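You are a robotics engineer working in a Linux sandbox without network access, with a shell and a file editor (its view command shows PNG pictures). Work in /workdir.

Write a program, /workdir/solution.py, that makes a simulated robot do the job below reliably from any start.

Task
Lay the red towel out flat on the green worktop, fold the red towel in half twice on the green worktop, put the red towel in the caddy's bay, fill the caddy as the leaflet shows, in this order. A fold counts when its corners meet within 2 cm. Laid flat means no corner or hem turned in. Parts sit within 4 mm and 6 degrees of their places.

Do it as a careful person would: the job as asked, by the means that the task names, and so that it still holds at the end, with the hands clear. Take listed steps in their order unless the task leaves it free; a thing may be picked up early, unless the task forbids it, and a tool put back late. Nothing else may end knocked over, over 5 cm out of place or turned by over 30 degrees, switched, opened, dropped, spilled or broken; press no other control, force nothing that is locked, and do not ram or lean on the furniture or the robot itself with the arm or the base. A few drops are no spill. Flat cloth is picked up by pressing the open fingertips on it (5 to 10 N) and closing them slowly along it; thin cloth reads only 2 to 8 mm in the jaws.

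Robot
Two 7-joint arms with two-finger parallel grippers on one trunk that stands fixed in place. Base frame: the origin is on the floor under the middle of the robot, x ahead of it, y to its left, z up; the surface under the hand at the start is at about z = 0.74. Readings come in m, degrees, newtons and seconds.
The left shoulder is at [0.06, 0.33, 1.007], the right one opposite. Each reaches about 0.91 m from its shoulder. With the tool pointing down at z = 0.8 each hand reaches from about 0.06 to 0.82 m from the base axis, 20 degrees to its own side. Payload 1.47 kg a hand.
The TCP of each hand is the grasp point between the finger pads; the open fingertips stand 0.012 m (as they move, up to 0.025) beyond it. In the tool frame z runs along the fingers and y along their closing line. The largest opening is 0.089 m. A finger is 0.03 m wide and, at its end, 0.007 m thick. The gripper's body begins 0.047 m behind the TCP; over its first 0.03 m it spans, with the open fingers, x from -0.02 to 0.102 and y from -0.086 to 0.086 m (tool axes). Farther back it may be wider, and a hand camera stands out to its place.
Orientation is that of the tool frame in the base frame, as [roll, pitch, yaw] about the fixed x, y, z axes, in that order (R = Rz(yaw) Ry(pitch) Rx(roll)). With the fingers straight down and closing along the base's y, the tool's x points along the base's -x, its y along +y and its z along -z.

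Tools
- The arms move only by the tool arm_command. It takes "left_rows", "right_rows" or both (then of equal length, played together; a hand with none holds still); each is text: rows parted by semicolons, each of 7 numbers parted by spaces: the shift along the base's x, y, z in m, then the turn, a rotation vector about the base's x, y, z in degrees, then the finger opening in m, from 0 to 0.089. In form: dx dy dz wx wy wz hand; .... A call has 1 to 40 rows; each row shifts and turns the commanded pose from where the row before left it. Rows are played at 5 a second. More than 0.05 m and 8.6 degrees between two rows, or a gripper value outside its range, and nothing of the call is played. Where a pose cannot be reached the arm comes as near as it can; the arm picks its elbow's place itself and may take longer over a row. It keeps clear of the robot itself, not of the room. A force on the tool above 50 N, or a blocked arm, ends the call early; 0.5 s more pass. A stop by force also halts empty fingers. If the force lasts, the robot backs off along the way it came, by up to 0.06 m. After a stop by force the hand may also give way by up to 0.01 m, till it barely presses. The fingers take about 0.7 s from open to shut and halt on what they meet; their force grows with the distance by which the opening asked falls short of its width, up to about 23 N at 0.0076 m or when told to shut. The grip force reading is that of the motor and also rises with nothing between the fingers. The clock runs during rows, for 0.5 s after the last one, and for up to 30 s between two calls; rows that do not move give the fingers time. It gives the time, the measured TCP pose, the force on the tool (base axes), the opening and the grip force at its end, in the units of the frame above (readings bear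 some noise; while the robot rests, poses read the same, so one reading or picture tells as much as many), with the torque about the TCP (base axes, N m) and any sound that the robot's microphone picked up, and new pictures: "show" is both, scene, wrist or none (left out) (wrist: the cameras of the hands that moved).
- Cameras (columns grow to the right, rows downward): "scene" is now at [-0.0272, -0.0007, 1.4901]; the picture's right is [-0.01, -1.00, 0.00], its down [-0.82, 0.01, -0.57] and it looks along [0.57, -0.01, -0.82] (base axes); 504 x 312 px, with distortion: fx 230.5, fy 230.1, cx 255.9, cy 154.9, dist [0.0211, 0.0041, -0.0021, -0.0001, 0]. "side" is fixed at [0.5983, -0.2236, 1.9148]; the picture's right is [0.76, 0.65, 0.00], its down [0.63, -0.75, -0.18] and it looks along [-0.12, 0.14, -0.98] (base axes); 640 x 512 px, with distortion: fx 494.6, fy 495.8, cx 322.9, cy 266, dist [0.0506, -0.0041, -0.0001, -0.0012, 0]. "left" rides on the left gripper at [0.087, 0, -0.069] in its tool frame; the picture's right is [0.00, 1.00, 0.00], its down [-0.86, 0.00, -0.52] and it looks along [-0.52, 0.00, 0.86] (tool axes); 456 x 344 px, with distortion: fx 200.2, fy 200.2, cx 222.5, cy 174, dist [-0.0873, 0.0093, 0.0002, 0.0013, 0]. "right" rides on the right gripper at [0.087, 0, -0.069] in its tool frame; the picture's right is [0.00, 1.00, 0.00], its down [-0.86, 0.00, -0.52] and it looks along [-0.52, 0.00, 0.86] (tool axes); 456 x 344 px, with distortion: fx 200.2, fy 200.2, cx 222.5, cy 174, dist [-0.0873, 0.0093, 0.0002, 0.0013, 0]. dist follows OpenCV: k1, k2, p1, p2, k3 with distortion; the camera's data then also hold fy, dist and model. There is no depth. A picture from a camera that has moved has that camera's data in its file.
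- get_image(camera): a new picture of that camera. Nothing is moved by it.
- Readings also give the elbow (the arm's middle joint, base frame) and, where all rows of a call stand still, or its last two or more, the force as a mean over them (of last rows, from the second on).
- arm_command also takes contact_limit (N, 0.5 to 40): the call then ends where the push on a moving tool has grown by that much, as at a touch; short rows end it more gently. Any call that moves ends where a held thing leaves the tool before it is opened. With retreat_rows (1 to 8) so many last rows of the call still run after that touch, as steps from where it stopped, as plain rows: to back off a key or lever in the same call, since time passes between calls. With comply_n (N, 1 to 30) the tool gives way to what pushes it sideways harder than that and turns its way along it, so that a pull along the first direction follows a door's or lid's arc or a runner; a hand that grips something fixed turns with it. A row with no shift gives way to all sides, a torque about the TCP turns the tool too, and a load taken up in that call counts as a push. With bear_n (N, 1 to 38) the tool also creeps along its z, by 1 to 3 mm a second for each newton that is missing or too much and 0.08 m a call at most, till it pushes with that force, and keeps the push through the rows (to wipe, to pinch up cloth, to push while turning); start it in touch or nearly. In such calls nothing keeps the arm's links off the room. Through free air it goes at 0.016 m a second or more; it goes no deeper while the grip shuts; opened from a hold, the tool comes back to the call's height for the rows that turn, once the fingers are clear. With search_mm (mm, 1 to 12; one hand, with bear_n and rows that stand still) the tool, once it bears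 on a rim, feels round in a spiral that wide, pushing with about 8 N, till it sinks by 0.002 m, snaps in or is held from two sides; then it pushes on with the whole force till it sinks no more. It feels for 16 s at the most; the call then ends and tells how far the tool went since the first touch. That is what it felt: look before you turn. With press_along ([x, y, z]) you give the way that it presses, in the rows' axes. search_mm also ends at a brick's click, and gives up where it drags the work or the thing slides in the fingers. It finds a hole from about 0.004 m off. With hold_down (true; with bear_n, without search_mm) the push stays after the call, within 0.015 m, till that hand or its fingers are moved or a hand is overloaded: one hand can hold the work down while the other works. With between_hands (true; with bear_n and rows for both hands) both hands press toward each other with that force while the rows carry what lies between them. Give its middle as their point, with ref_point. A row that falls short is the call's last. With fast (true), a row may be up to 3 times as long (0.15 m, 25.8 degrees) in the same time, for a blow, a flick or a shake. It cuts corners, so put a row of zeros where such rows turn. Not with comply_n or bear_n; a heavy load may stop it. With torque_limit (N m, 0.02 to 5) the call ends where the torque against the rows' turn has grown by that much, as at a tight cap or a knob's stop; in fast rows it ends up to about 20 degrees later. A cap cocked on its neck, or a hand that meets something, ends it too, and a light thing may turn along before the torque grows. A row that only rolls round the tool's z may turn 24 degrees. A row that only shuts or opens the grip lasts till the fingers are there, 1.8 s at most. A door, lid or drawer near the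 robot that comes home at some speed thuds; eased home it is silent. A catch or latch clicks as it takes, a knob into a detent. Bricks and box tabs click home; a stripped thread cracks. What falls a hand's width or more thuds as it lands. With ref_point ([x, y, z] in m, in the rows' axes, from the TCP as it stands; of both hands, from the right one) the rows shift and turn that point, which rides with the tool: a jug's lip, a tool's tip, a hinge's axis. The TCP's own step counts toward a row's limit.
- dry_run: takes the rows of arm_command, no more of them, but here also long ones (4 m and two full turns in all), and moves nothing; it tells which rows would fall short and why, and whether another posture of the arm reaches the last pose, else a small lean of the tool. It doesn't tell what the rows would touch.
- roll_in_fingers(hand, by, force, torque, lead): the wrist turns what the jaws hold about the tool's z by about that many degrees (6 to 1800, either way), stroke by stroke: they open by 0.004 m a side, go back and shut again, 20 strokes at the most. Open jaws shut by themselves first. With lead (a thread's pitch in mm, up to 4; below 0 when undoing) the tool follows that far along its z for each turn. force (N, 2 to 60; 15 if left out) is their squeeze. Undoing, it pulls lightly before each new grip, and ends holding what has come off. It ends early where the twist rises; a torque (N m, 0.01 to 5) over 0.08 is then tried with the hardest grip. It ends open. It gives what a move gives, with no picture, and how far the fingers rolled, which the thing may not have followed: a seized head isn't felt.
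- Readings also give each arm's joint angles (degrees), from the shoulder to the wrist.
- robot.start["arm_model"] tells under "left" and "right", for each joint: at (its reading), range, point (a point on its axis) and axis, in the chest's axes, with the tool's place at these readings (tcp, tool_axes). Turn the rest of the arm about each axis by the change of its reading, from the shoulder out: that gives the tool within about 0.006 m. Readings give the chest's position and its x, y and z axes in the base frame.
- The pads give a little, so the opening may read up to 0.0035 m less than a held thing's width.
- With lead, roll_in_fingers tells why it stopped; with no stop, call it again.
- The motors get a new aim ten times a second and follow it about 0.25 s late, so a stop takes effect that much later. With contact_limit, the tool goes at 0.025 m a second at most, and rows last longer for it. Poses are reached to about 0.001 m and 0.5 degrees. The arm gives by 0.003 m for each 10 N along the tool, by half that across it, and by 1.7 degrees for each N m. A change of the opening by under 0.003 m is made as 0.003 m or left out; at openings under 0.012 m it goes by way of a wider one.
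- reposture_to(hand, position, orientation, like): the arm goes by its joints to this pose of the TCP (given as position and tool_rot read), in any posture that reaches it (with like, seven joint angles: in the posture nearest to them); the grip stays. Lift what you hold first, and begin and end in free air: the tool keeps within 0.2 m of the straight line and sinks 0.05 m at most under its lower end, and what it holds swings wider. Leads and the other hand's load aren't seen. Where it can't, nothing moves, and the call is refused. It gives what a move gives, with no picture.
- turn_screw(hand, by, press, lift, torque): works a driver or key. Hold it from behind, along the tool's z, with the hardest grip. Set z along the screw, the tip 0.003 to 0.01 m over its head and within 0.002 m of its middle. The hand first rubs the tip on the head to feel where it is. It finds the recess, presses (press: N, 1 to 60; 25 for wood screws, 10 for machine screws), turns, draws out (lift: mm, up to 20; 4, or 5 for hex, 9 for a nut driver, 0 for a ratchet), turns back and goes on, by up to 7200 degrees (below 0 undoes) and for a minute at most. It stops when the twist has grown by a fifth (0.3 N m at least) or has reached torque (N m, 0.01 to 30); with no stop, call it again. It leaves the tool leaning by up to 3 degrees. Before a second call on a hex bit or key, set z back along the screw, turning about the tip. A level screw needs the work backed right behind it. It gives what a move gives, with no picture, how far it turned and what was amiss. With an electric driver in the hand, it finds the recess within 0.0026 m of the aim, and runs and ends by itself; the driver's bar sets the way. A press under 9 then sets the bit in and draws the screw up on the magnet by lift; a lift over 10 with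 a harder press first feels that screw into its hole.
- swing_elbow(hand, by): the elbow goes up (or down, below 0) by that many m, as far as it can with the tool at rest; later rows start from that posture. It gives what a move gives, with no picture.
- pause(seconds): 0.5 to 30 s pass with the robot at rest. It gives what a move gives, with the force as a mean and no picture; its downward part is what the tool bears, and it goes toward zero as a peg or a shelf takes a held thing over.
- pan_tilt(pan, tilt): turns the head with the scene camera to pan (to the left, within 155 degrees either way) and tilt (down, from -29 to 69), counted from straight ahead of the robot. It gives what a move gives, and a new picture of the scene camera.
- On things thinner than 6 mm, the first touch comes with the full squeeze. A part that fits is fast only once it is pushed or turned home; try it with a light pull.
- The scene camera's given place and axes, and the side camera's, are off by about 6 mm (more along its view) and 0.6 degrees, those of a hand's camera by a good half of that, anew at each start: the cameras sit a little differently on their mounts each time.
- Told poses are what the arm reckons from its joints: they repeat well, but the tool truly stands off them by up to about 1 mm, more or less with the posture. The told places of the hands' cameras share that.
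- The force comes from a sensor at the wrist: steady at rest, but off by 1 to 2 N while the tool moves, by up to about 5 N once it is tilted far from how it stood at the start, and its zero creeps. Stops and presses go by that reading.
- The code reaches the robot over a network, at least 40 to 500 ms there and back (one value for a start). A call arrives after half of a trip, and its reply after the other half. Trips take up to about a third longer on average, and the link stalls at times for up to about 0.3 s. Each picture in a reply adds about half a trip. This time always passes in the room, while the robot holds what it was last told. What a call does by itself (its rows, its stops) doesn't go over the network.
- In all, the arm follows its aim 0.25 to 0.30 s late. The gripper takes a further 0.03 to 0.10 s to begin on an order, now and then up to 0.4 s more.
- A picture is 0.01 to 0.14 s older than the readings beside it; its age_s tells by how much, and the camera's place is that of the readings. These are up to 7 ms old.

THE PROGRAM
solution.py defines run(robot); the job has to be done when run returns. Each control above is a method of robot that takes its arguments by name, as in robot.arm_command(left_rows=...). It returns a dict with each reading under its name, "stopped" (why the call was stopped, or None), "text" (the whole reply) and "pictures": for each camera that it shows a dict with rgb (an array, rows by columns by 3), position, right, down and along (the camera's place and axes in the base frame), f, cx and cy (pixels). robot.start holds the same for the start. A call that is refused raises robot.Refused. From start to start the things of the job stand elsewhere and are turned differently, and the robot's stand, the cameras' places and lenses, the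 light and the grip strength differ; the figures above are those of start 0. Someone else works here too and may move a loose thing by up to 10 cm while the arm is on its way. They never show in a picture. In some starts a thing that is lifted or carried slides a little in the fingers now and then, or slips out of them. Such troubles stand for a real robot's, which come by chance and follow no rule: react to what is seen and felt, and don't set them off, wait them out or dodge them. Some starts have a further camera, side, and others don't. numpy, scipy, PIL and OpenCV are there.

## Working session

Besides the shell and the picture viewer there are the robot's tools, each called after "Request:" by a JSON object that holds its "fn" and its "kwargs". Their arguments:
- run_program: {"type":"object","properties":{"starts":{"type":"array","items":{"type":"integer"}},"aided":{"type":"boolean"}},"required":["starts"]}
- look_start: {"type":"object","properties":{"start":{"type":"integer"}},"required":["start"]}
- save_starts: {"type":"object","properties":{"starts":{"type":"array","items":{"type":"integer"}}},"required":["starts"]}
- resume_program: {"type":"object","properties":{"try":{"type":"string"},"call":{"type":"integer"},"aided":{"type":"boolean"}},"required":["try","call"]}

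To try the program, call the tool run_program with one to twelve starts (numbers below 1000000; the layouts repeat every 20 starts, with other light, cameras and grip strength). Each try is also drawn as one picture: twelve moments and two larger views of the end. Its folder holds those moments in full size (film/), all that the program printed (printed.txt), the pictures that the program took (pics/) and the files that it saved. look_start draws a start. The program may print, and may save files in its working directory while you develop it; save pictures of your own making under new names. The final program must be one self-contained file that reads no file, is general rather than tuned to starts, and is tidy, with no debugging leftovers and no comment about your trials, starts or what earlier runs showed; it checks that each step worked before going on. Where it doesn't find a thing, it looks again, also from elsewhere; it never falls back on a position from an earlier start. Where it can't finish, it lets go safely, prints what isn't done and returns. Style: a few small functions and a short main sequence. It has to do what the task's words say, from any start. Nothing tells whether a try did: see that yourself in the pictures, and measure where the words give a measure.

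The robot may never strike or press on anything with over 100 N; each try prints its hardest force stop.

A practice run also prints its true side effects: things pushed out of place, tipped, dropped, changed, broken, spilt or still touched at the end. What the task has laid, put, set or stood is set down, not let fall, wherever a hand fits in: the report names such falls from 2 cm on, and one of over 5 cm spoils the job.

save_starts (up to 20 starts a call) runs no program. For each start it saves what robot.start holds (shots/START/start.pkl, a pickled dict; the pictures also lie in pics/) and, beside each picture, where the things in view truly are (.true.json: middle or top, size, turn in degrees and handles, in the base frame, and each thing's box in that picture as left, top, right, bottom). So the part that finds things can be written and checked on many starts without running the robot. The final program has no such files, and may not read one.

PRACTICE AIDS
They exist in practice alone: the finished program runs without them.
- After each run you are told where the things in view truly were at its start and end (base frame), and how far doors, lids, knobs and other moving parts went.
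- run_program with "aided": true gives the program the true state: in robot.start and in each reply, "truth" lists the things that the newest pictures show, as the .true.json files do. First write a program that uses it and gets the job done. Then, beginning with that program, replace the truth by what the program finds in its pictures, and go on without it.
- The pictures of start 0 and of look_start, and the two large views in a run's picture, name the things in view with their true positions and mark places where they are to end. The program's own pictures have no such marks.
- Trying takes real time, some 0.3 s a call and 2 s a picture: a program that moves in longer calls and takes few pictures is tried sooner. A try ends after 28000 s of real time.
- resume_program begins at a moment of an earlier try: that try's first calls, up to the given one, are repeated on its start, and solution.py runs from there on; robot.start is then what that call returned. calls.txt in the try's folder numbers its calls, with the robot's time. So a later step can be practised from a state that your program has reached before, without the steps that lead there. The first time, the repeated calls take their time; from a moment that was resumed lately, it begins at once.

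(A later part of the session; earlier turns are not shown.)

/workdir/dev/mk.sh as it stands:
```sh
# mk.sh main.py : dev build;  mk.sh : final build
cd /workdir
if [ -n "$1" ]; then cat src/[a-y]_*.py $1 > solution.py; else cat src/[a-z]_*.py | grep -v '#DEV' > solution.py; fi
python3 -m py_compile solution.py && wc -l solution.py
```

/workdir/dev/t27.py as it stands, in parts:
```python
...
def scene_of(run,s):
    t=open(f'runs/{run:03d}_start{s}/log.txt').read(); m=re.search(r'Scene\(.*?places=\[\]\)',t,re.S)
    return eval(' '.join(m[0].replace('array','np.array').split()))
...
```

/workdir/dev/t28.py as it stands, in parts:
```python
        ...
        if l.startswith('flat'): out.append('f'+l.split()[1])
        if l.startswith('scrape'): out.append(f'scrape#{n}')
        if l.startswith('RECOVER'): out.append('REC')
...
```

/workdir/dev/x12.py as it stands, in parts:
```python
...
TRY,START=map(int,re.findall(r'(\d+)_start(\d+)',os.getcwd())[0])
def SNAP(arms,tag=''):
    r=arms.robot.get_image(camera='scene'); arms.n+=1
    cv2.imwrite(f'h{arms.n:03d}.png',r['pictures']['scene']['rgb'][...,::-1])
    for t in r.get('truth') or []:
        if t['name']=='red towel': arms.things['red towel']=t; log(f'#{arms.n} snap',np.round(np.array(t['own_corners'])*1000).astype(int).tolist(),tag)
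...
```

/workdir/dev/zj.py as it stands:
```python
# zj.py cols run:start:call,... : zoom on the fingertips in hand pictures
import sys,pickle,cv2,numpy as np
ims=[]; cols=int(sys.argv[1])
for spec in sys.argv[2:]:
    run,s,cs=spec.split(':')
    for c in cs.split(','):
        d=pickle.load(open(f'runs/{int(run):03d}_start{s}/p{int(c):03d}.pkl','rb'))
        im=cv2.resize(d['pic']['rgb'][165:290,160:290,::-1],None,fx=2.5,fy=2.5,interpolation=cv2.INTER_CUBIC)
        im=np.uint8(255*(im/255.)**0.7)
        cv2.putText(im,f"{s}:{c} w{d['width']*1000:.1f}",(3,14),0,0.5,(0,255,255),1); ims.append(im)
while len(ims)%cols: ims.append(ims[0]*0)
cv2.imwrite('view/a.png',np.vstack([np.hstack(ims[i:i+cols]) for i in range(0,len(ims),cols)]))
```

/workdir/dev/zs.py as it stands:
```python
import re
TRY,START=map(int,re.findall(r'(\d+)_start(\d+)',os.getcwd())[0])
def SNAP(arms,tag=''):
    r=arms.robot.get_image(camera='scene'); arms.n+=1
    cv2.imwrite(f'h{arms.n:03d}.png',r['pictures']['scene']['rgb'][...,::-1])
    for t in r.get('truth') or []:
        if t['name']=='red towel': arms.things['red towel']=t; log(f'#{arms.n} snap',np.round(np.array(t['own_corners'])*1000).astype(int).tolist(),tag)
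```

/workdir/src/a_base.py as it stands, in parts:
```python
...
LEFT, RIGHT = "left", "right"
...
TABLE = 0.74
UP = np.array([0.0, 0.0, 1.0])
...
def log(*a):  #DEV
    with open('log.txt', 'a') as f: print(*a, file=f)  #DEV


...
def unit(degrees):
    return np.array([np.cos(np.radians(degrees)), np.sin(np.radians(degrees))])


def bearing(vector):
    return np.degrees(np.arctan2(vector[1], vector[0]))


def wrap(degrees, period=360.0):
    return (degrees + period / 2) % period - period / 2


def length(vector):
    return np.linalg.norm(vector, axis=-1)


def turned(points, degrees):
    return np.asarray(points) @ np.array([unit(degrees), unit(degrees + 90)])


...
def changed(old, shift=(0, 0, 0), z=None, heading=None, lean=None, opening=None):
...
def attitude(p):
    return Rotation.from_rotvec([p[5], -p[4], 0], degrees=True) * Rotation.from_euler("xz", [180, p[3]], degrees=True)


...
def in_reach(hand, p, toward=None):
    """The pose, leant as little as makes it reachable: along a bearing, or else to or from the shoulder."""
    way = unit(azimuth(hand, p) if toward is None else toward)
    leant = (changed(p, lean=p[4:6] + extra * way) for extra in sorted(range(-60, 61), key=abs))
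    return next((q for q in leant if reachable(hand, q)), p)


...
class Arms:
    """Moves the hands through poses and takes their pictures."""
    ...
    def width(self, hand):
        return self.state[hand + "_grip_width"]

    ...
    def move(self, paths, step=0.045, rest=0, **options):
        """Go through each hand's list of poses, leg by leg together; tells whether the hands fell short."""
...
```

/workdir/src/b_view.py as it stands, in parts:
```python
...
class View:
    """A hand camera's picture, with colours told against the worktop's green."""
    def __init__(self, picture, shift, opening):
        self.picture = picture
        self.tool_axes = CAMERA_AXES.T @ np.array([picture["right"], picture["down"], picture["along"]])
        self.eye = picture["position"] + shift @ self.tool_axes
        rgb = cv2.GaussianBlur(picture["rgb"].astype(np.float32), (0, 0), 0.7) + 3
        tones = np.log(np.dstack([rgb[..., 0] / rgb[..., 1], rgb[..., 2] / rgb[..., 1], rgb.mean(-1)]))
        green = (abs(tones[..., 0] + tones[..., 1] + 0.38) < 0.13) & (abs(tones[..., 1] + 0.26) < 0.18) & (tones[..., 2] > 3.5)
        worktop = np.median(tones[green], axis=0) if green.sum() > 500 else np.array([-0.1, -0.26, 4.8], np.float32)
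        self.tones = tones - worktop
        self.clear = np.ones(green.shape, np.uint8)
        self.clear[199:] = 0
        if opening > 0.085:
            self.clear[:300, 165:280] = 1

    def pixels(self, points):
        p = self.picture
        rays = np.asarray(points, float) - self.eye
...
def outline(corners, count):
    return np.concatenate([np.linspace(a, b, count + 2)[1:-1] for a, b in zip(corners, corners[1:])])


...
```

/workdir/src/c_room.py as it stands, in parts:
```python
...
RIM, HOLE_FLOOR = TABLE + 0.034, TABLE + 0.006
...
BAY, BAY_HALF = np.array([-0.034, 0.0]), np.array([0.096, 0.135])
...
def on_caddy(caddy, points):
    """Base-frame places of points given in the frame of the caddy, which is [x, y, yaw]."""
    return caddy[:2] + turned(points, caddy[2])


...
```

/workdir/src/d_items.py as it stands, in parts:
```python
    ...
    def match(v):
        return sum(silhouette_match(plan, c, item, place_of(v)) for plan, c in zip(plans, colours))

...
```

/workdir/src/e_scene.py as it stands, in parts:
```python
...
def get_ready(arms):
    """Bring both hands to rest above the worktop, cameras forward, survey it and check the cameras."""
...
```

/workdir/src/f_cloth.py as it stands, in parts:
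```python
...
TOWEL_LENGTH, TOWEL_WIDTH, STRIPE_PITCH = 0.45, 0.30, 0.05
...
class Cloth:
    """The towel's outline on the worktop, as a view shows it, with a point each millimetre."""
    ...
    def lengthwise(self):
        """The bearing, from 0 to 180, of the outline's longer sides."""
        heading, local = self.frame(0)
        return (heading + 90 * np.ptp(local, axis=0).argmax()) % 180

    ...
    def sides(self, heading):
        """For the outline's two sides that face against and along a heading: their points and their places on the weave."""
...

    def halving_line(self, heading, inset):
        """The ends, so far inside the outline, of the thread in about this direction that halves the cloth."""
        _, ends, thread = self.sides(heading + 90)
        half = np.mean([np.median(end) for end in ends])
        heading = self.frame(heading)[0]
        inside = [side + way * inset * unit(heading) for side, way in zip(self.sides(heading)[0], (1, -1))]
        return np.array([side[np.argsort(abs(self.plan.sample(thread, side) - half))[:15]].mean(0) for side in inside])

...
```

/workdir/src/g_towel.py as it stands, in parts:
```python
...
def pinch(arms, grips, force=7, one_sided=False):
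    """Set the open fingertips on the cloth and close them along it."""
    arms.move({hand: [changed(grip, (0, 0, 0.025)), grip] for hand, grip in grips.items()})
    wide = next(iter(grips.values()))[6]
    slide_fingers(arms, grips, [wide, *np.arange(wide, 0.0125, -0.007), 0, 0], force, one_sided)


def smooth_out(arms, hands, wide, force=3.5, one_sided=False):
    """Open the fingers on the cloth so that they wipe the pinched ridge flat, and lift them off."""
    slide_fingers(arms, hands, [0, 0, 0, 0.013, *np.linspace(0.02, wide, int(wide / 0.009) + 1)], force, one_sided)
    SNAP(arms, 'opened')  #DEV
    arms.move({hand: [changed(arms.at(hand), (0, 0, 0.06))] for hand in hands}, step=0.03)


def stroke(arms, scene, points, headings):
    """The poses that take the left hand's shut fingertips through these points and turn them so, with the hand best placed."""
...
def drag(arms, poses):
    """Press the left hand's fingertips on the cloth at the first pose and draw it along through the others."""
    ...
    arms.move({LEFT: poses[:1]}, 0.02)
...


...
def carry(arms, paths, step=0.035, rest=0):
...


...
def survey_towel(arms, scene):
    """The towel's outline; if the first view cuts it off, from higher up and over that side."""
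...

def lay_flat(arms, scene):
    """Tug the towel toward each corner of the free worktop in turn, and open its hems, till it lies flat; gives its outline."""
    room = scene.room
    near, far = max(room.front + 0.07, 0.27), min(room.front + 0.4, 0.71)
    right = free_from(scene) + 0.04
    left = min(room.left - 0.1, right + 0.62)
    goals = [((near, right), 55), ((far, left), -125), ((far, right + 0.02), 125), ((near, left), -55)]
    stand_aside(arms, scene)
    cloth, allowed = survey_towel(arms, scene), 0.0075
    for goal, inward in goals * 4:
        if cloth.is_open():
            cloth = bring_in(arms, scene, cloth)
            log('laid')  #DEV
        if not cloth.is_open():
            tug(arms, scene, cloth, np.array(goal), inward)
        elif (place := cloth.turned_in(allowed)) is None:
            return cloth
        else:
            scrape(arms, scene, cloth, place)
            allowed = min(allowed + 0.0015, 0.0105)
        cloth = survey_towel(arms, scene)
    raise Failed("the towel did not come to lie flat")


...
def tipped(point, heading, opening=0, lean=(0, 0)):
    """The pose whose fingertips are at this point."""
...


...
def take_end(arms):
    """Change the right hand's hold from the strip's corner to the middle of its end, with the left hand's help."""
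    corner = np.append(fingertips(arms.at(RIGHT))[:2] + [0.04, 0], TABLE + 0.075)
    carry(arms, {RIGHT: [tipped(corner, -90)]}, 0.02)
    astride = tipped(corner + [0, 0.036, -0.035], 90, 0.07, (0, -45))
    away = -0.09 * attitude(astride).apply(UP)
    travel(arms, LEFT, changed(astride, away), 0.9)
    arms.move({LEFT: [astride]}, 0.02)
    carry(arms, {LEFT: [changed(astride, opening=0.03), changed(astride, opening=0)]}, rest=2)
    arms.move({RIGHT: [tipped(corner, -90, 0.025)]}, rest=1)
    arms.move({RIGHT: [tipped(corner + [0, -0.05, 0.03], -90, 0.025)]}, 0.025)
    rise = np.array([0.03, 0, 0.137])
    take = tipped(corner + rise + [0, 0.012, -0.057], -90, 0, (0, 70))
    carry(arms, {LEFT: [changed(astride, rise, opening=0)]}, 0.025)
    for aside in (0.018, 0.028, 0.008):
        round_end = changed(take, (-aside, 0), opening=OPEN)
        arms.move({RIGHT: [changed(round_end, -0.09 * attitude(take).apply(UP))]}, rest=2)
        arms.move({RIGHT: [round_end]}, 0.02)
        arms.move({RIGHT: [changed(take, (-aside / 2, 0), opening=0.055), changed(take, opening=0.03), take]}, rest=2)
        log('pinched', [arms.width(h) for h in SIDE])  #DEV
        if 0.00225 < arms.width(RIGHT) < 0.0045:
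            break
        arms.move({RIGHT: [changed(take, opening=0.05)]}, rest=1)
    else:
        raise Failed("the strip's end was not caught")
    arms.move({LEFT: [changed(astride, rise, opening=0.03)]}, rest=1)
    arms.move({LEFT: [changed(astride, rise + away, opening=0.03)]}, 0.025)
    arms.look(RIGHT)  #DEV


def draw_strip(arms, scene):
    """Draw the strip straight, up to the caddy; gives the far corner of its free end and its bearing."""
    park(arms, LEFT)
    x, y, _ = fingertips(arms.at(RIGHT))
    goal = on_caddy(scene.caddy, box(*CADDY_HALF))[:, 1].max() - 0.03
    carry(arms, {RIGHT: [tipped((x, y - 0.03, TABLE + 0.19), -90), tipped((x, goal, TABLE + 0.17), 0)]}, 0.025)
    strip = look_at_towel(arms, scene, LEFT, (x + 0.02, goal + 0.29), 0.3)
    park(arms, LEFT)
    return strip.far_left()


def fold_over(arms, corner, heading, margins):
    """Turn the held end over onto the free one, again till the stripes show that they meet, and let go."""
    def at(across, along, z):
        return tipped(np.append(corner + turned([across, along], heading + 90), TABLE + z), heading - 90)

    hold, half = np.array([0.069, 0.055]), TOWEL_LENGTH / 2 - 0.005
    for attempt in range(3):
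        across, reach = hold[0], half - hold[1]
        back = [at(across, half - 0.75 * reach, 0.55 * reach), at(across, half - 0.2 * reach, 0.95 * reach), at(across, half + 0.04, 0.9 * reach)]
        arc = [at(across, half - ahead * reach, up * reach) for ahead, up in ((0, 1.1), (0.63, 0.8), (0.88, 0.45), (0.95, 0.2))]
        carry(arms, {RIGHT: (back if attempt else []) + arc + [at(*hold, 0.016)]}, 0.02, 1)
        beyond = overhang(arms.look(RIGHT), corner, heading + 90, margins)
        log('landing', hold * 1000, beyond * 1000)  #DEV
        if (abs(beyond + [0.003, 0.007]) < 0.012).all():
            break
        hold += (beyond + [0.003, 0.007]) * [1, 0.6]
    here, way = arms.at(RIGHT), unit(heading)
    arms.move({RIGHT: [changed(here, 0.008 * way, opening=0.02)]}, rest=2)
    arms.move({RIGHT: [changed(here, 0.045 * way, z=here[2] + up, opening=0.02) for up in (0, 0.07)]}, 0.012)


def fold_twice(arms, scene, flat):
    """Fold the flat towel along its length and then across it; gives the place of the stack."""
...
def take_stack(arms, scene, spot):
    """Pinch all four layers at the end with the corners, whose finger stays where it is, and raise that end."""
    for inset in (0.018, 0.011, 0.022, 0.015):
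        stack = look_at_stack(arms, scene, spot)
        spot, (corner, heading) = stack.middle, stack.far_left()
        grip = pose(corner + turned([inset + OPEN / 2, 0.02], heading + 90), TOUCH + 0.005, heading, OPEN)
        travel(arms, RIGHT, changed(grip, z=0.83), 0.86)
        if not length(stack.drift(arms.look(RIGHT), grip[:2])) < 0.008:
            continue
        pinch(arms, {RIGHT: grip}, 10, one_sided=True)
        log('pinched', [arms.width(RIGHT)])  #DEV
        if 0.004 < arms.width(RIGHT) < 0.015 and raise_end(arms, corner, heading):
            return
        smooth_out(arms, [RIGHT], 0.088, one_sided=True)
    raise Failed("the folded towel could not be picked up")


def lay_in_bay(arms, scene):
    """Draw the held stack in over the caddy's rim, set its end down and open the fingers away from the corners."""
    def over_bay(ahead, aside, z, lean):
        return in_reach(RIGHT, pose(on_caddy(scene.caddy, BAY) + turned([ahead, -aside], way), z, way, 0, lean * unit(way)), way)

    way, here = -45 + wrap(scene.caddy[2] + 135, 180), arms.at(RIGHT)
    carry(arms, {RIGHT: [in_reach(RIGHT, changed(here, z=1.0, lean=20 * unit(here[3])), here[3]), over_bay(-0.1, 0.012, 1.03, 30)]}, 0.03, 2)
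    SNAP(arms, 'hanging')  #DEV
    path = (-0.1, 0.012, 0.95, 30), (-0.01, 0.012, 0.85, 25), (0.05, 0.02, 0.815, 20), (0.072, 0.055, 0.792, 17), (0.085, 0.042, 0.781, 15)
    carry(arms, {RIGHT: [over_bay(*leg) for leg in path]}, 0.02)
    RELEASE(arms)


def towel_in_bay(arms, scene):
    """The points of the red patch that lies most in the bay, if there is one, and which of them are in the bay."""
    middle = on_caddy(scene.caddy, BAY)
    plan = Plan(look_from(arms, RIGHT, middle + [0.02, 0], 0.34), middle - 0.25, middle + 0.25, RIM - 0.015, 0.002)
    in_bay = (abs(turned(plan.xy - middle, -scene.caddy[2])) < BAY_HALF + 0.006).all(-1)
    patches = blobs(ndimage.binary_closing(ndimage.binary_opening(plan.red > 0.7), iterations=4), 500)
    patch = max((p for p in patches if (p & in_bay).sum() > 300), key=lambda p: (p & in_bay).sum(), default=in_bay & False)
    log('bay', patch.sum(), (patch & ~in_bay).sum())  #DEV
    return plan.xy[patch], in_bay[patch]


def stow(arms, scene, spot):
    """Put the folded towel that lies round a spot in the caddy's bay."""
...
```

View /workdir/view/a.png

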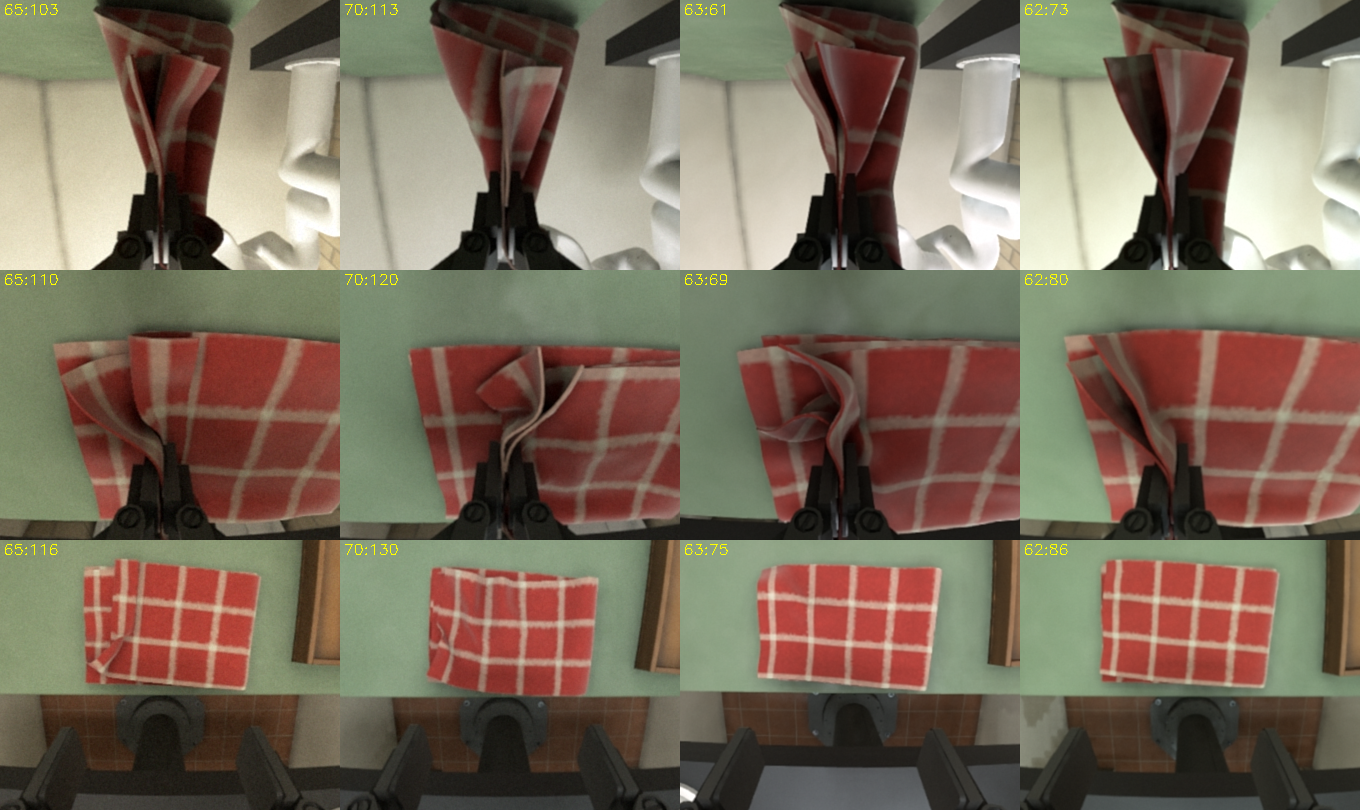

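```bash
cd /workdir; cat > dev/t34.py <<'P'
# t34.py run : held pair relative to the right fingertips in the tool frame (toward camera, across, back along fingers) after the take and at landing
import sys,re,glob,numpy as np,pickle
exec(open('src/a_base.py').read())
f=lambda v:','.join(str(int(round(x))) for x in v)
for run in sys.argv[1:]:
  for d in sorted(glob.glob(f'runs/{int(run):03d}_start*')):
    order=None; out=[d[5:]]; on=0; pin=''
    for l in open(d+'/log.txt'):
        m=re.match(r'#(\d+) (look \w+|snap) (\[\[.*?\]\])(.*)',l)
        if m: C=np.array(eval(m[3]))
        if l.startswith('aim'):
            left=np.argsort(-C[:,1]); L=sorted(left[:2],key=lambda i:C[i,0]); R=sorted(left[2:],key=lambda i:C[i,0]); order=[L[1],L[0],R[0],R[1]]
        if m and 'doubled' in m[4]: on=1; out.append('F1 '+f((C[order[2]]-C[order[3]])[:2]))
        if on and l.startswith('pinched'): out.append('p'+f([eval(l[8:])[1]*1e4]))
        if on and on<3 and m and m[2]=='look right':
            p=pickle.load(open(d+f'/p{int(m[1]):03d}.pkl','rb'))['at']; A=attitude(p); tip=(p[:3]+0.025*A.apply(UP))*1000
            rel=A.inv().apply(C[order[2:]]-tip)*[1,1,-1]
            out.append('| U '+f(rel[0])+' D '+f(rel[1])); on+=1
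        if l.startswith('stack'):
            c=C[order]; out.append('| stack '+'  '.join(f((x-c[0])[:2]) for x in c[1:])); break
    print(*out)
P
python3 dev/t34.py 50 51
```

```text
050_start42 F1 -5,-3 p29 | U 74,-7,14 D 74,-15,5 | U 61,-35,4 D 49,-43,4 | stack -3,-3  -1,-2  -11,6
050_start44 F1 -8,-12 p24 | U 80,-6,16 D 80,-15,10 | U 65,-39,17 D 45,-50,8 | stack -1,-10  4,-5  -9,2
050_start45 F1 -3,-2 p24 | U 78,-10,16 D 75,-20,20 | U 77,-24,20 D 64,-35,17 | stack -6,0  11,-11  0,-1
050_start48 F1 -4,5 p23 | U 81,-6,8 D 80,-18,17 | U 69,-33,8 D 57,-45,12 | stack -5,5  7,-8  -3,8
050_start51 F1 -6,2 p28 | U 75,1,4 D 76,-5,0 | U 69,-14,-1 D 60,-31,1 | stack -3,2  1,-15  -1,-5
050_start55 F1 -6,-5 p24 | U 77,-9,17 D 75,-21,17 | U 62,-38,12 D 60,-41,12 | stack -4,-3  8,-8  1,-2
050_start56 F1 -4,-1 p28 | U 76,-10,7 D 73,-13,10 | U 64,-30,2 D 49,-35,9 | stack -3,-2  6,-9  -6,0
050_start57 F1 -4,-3 p24 | U 76,-10,13 D 70,-22,10 | U 70,-25,8 D 55,-34,5 | stack -6,0  9,-10  -3,-3
050_start60 F1 -3,-1 p29 | U 80,1,27 D 77,-16,21 | U 77,-21,26 D 69,-32,16 | stack -3,0  17,-10  6,-1
050_start67 F1 -6,-5 p27 | U 71,21,3 D 71,19,0 | U 65,8,-1 D 46,-32,13 | stack -3,-5  -6,-16  -15,11
050_start69 F1 -7,-3 p20 p20 p20 | U 23,-323,-301 D 108,-320,-307 | U 19,-258,-220 D 104,-255,-226
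050_start73 F1 -3,4 p25 | U 79,-9,10 D 76,-21,17 | U 67,-36,10 D 56,-45,11 | stack -2,5  8,-6  -2,8
051_start61 F1 -2,-3 p23 | U 82,-3,20 D 74,-11,14 | U 79,-25,18 D 65,-26,13 | stack -8,2  11,-7  -7,2
051_start62 F1 -5,-4 p23 | U 80,-2,22 D 77,-19,20 | U 73,-26,21 D 64,-39,16 | stack -2,-1  3,-5  -4,1
051_start63 F1 -6,-18 p24 | U 81,-6,23 D 77,-14,6 | U 72,-19,25 D 30,-41,10 | stack 7,-14  2,4  -35,10
051_start64 F1 -10,-14 p24 | U 79,-9,21 D 79,-18,6 | U 60,-25,24 D 21,-42,12 | stack 7,-13  -3,-1  -34,4
051_start65 F1 -4,-6 p20 p25 | U 68,32,-20 D 79,-10,17 | U 72,18,3 D 59,-41,13 | stack -5,-4  -1,-70  -7,-1
051_start66 F1 -3,-1 p29 | U 75,4,31 D 78,-11,24 | U 75,-6,25 D 63,-38,15 | stack -2,0  2,-6  -4,2
051_start68 F1 -4,-1 p32 | U 77,-3,25 D 77,-8,22 | U 51,-42,10 D 50,-45,15 | stack -2,-1  -11,2  -14,12
051_start70 F1 -3,0 p36 | U 74,-1,28 D 81,0,12 | U 67,28,23 D 71,14,12 | stack -3,2  -4,-19  -6,-7
051_start71 F1 -5,2 p24 | U 80,3,14 D 83,-6,14 | U 62,-42,12 D 51,-50,13 | stack -5,2  5,-3  -6,11
051_start72 F1 -3,3 p24 | U 80,-2,16 D 81,-9,18 | U 69,-37,13 D 58,-46,13 | stack -6,5  4,-2  -6,11
051_start74 F1 -7,-4 p23 | U 80,-8,16 D 78,-15,17 | U 76,-28,18 D 60,-41,15 | stack -7,-3  5,-6  -5,2
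051_start75 F1 -6,-3 p24 | U 83,-7,19 D 78,-23,13 | U 56,-42,9 D 53,-47,10 | stack -6,0  2,-7  -5,0
```

```bash
cd /workdir; python3 - <<'P'
p='src/f_cloth.py'; t=open(p).read()
def rep(a,b,n=1):
    global t
    assert t.count(a)>=1,a
    t=t.replace(a,b)
rep('''    def halving_line(self''','''    def skew(self):
        """How much farther to the left the far corners of the towel's ends lie than their near ones."""
        ends = [turned(end - self.middle, -self.lengthwise()) for end in self.sides(90)[0]]
        return -TOWEL_WIDTH * np.mean([np.polyfit(end[:, 1], end[:, 0], 1)[0] for end in ends])

    def halving_line(self''')
open(p,'w').write(t)
p='src/b_view.py'; t=open(p).read()
rep('''        if opening > 0.085:
            self.clear[:300, 165:280] = 1
''','''        if opening > 0.085:
            self.clear[:300, 165:280] = 1
        elif opening < 0.01:
            self.clear[:310, :145] = self.clear[:310, 300:] = self.clear[:260, :180] = self.clear[:260, 265:] = 1
''')
open(p,'w').write(t)
p='src/g_towel.py'; t=open(p).read()
rep('''def lay_flat(arms, scene):''','''def square_up(arms, scene, cloth):
    """Pull a little at the flat towel's blunt corners till its ends are square to its sides; gives its new outline."""
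    for end in (1, -1, 1):
        skew = cloth.skew()
        log('skew', round(skew * 1000, 1))  #DEV
        if abs(skew) < 0.006:
            break
        outward = end * turned([TOWEL_LENGTH, np.copysign(TOWEL_WIDTH, skew)], cloth.lengthwise())
        start = cloth.middle + 0.43 * outward
        drag(arms, stroke(arms, scene, [start, start + abs(skew) * outward / length(outward)], [bearing(outward)] * 2))
        cloth = survey_towel(arms, scene)
    return cloth


def lay_flat(arms, scene):''')
rep('''is None:
            return cloth
''','''is None:
            return square_up(arms, scene, cloth)
''')
rep('''        arms.move({RIGHT: [changed(take, (-aside / 2, 0), opening=0.055), changed(take, opening=0.03), take]}, rest=2)
''','''        arms.move({RIGHT: [changed(take, (-aside / 2, 0), opening=0.055), changed(take, opening=0.03), changed(take, opening=0.013)]}, rest=2)
        arms.move({RIGHT: [changed(lower, opening=0.013), lower]}, 0.012, 2)
''')
rep('''        arms.move({RIGHT: [changed(take, opening=0.05)]}, rest=1)
''','''        arms.move({RIGHT: [changed(lower, opening=0.05)]}, rest=1)
''')
rep('''    carry(arms, {LEFT: [changed(astride, rise, opening=0)]}, 0.025)
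''','''    lower = changed(take, attitude(take).apply([SLIDE, 0, 0.13 * SLIDE]))
    carry(arms, {LEFT: [changed(astride, rise, opening=0)]}, 0.025)
''')
rep("tipped((x, goal, TABLE + 0.17), 0)]}","tipped((x + SLIDE, goal, TABLE + 0.17), 0)]}")
rep('''        return tipped(np.append(corner + turned([across, along], heading + 90), TABLE + z), heading - 90)
''','''        lean = -LEAN * np.clip(2 - along / 0.11, 0, 1) * unit(heading)
        return tipped(np.append(corner + turned([across, along], heading + 90), TABLE + z), heading - 90, 0, lean)
''')
rep("np.array([0.069, 0.055])","np.array([0.069 - SLIDE, 0.055])")
rep("pinch(arms, {RIGHT: grip}, 10, one_sided=True)","pinch(arms, {RIGHT: grip}, FORCE, one_sided=True)")
rep("0.004 < arms.width(RIGHT) < 0.015 and","0.0065 < arms.width(RIGHT) < 0.018 and")
rep("smooth_out(arms, [RIGHT], 0.088, one_sided=True)","smooth_out(arms, [RIGHT], 0.088, 5, one_sided=True)")
a=t.index("def lay_in_bay"); b=t.index("def towel_in_bay")
t=t[:a]+'''def lay_in_bay(arms, scene):
    """Draw the held stack in over the caddy's rim, set its end down with the corners spread outward and wipe it flat."""
    def over_bay(ahead, aside, up, lean, roll=0):
        tips = np.append(on_caddy(scene.caddy, BAY) + turned([ahead, -aside], way), HOLE_FLOOR + up)
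        return in_reach(RIGHT, tipped(tips, way, 0, turned([lean, -roll], way)), way)

    way, here = -45 + wrap(scene.caddy[2] + 135, 180), arms.at(RIGHT)
    carry(arms, {RIGHT: [in_reach(RIGHT, changed(here, z=1.0, lean=20 * unit(here[3])), here[3]), over_bay(-0.09, 0.012, 0.26, 30)]}, 0.03, 2)
    SNAP(arms, 'hanging')  #DEV
    path = (-0.09, 0.012, 0.18, 30), (0, 0.02, 0.09, 25, 10), (0.06, 0.06, 0.045, 20, 25), (0.09, 0.042, 0.014, 15, 25), (0.09, 0.04, 0.013, 15)
    carry(arms, {RIGHT: [over_bay(*leg) for leg in path]}, 0.015)
    SNAP(arms, 'in bay')  #DEV
    smooth_out(arms, [RIGHT], 0.088, 5, one_sided=True)


'''+t[b:]
open(p,'w').write(t)
P
cat > dev/m7.py <<'P'
ORDER=[83,84,81,82,85,86,88,90,91,92,94,95]
K=ORDER.index(START) if START in ORDER else 0
SLIDE=(0.025,0.045)[K%2]; LEAN=(0,25)[K//2%2]; FORCE=(20,20,14)[K//4%3]
log('variant',SLIDE,LEAN,FORCE)
def run(robot):
    arms=Arms(robot); scene=get_ready(arms)
    try:
        flat=lay_flat(arms,scene); stow(arms,scene,fold_twice(arms,scene,flat))
    except Failed as f:
        log('FAILED',f); SNAP(arms,'failed')
P
cat dev/zs.py dev/m7.py > dev/x12.py; sh dev/mk.sh dev/x12.py
sed -i "s/        if l.startswith('scrape')/        if l.startswith('skew'): out.append('sk'+l.split()[1])\n        if l.startswith('scrape')/" dev/t28.py
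cat dev/t31.py | head -20; cat > dev/t35.py <<'P'
import sys,re,glob,pickle,os
src=''.join(open(f).read() for f in sorted(glob.glob('src/[a-f]_*.py'))); exec(src); log=lambda *a:None; array=np.array
for d in sorted(glob.glob('runs/051_start*')):
    t=open(d+'/log.txt').read(); scene=eval(' '.join(re.search(r'Scene\(.*?places=\[\]\)',t,re.S)[0].split()))
    m=re.findall(r'#(\d+) look left (\[\[.*?\]\]).*\nflat',t[:t.index('\naim')])[-1]; C=np.array(eval(m[1]))
    p=pickle.load(open(d+f'/p{int(m[0]):03d}.pkl','rb')); c=Cloth(View(p['pic'],p['shift'],p['width']),scene)
    left=np.argsort(-C[:,1]); L=sorted(left[:2],key=lambda i:C[i,0]); R=sorted(left[2:],key=lambda i:C[i,0]); u=(C[L].sum(0)-C[R].sum(0))[:2]; u=u/np.linalg.norm(u)
    print(d[-2:],round(c.skew()*1000,1),round((C[L[1]]-C[L[0]])[:2]@u),round((C[R[1]]-C[R[0]])[:2]@u),end=' | ')
p=pickle.load(open('runs/051_start62/p080.pkl','rb')); v=View(p['pic'],p['shift'],p['width'])
cv2.imwrite('view/a.png',np.uint8(p['pic']['rgb'][...,::-1]*(0.55+0.45*v.clear[...,None])))
P
python3 dev/t35.py
```

```text
1467 solution.py
# t31.py run start calls : plans of the towel with outline and worst place
import sys; exec(open('dev/t27.py').read().split("if __name__")[0])
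run,s=int(sys.argv[1]),int(sys.argv[2]); sc=scene_of(run,s); ims=[]
for c in map(int,sys.argv[3].split(',')):
    v=ld(run,s,c); cl=Cloth(v,sc); p=cl.turned_in()
    xy=grid(cl.middle-[0.18,0.26],cl.middle+[0.18,0.26],0.0008)
    r,k=v.pixels(np.dstack([xy,np.full(xy.shape[:2],0.742)])).astype(np.float32)
    im=cv2.remap(v.picture['rgb'][...,::-1].copy(),k,r,cv2.INTER_CUBIC)
    P=lambda q:tuple(int(x) for x in ((np.array(q[:2])-xy[0,0])/0.0008)[::-1])
    for e in cl.edge[::6]: cv2.circle(im,P(e),0,(255,255,0))
    for e in v.d['truth']['red towel']['own_corners']: cv2.circle(im,P(e),4,(255,0,0))
    if p is not None: cv2.circle(im,P(p),12,(0,255,255))
    im=im[::-1,::-1].copy(); cv2.putText(im,f'{s}:{c}',(3,14),0,0.5,(0,255,255),1); ims.append(im)
tile(ims,2)Traceback (most recent call last):
  File "/workdir/dev/t35.py", line 5, in <module>
    m=re.findall(r'#(\d+) look left (\[\[.*?\]\]).*\nflat',t[:t.index('\naim')])[-1]; C=np.array(eval(m[1]))
      ~~~~~~~~~~~~~~~~~~~~~~~~~~~~~~~~~~~~~~~~~~~~~~~~~~~~~~~~~~~~~~~~~~~~~~~~~~^^^^
IndexError: list index out of range
```

View /workdir/view/a.png

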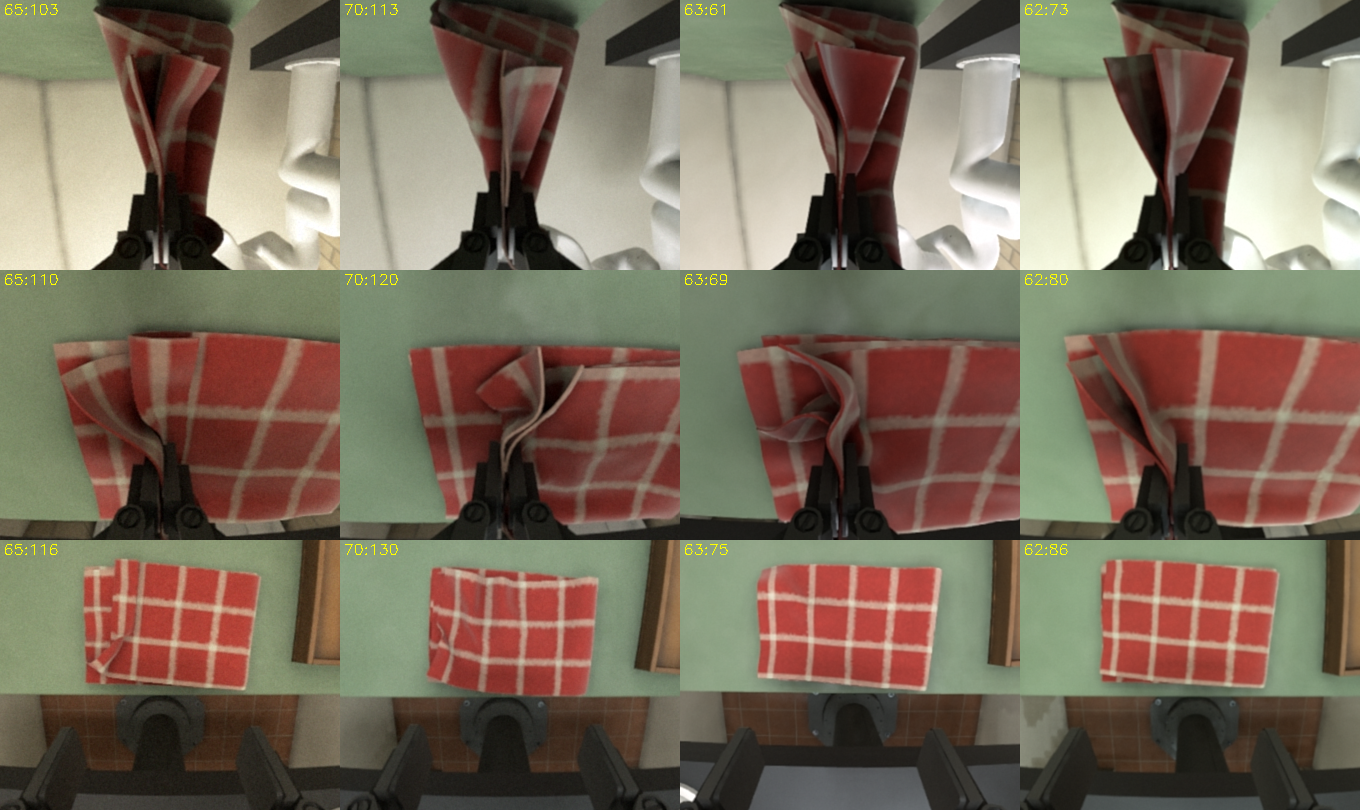

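```bash
cd /workdir; sed -i 's/\.\*\\nflat/.*\\nlaid\\nflat/' dev/t35.py; python3 dev/t35.py
```

```text
61 -3.5 -2 5 | 62 1.4 1 1 | 63 20.3 15 20 | 64 16.2 14 15 | 65 5.6 6 9 | 66 -2.0 0 -2 | 68 0.4 0 3 | 70 -5.1 -2 -4 | 71 -5.8 -7 -5 | 72 -10.3 -7 -9 | 74 8.9 9 5 | 75 0.4 -1 1 | 
```

View /workdir/view/a.png

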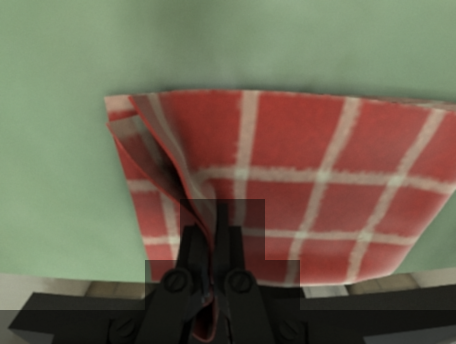

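```bash
cd /workdir; sed -i 's/self.clear\[:310, :145\] = self.clear\[:310, 300:\]/self.clear[:286, :145] = self.clear[:286, 300:]/' src/b_view.py; sh dev/mk.sh dev/x12.py
```

```text
1467 solution.py
```

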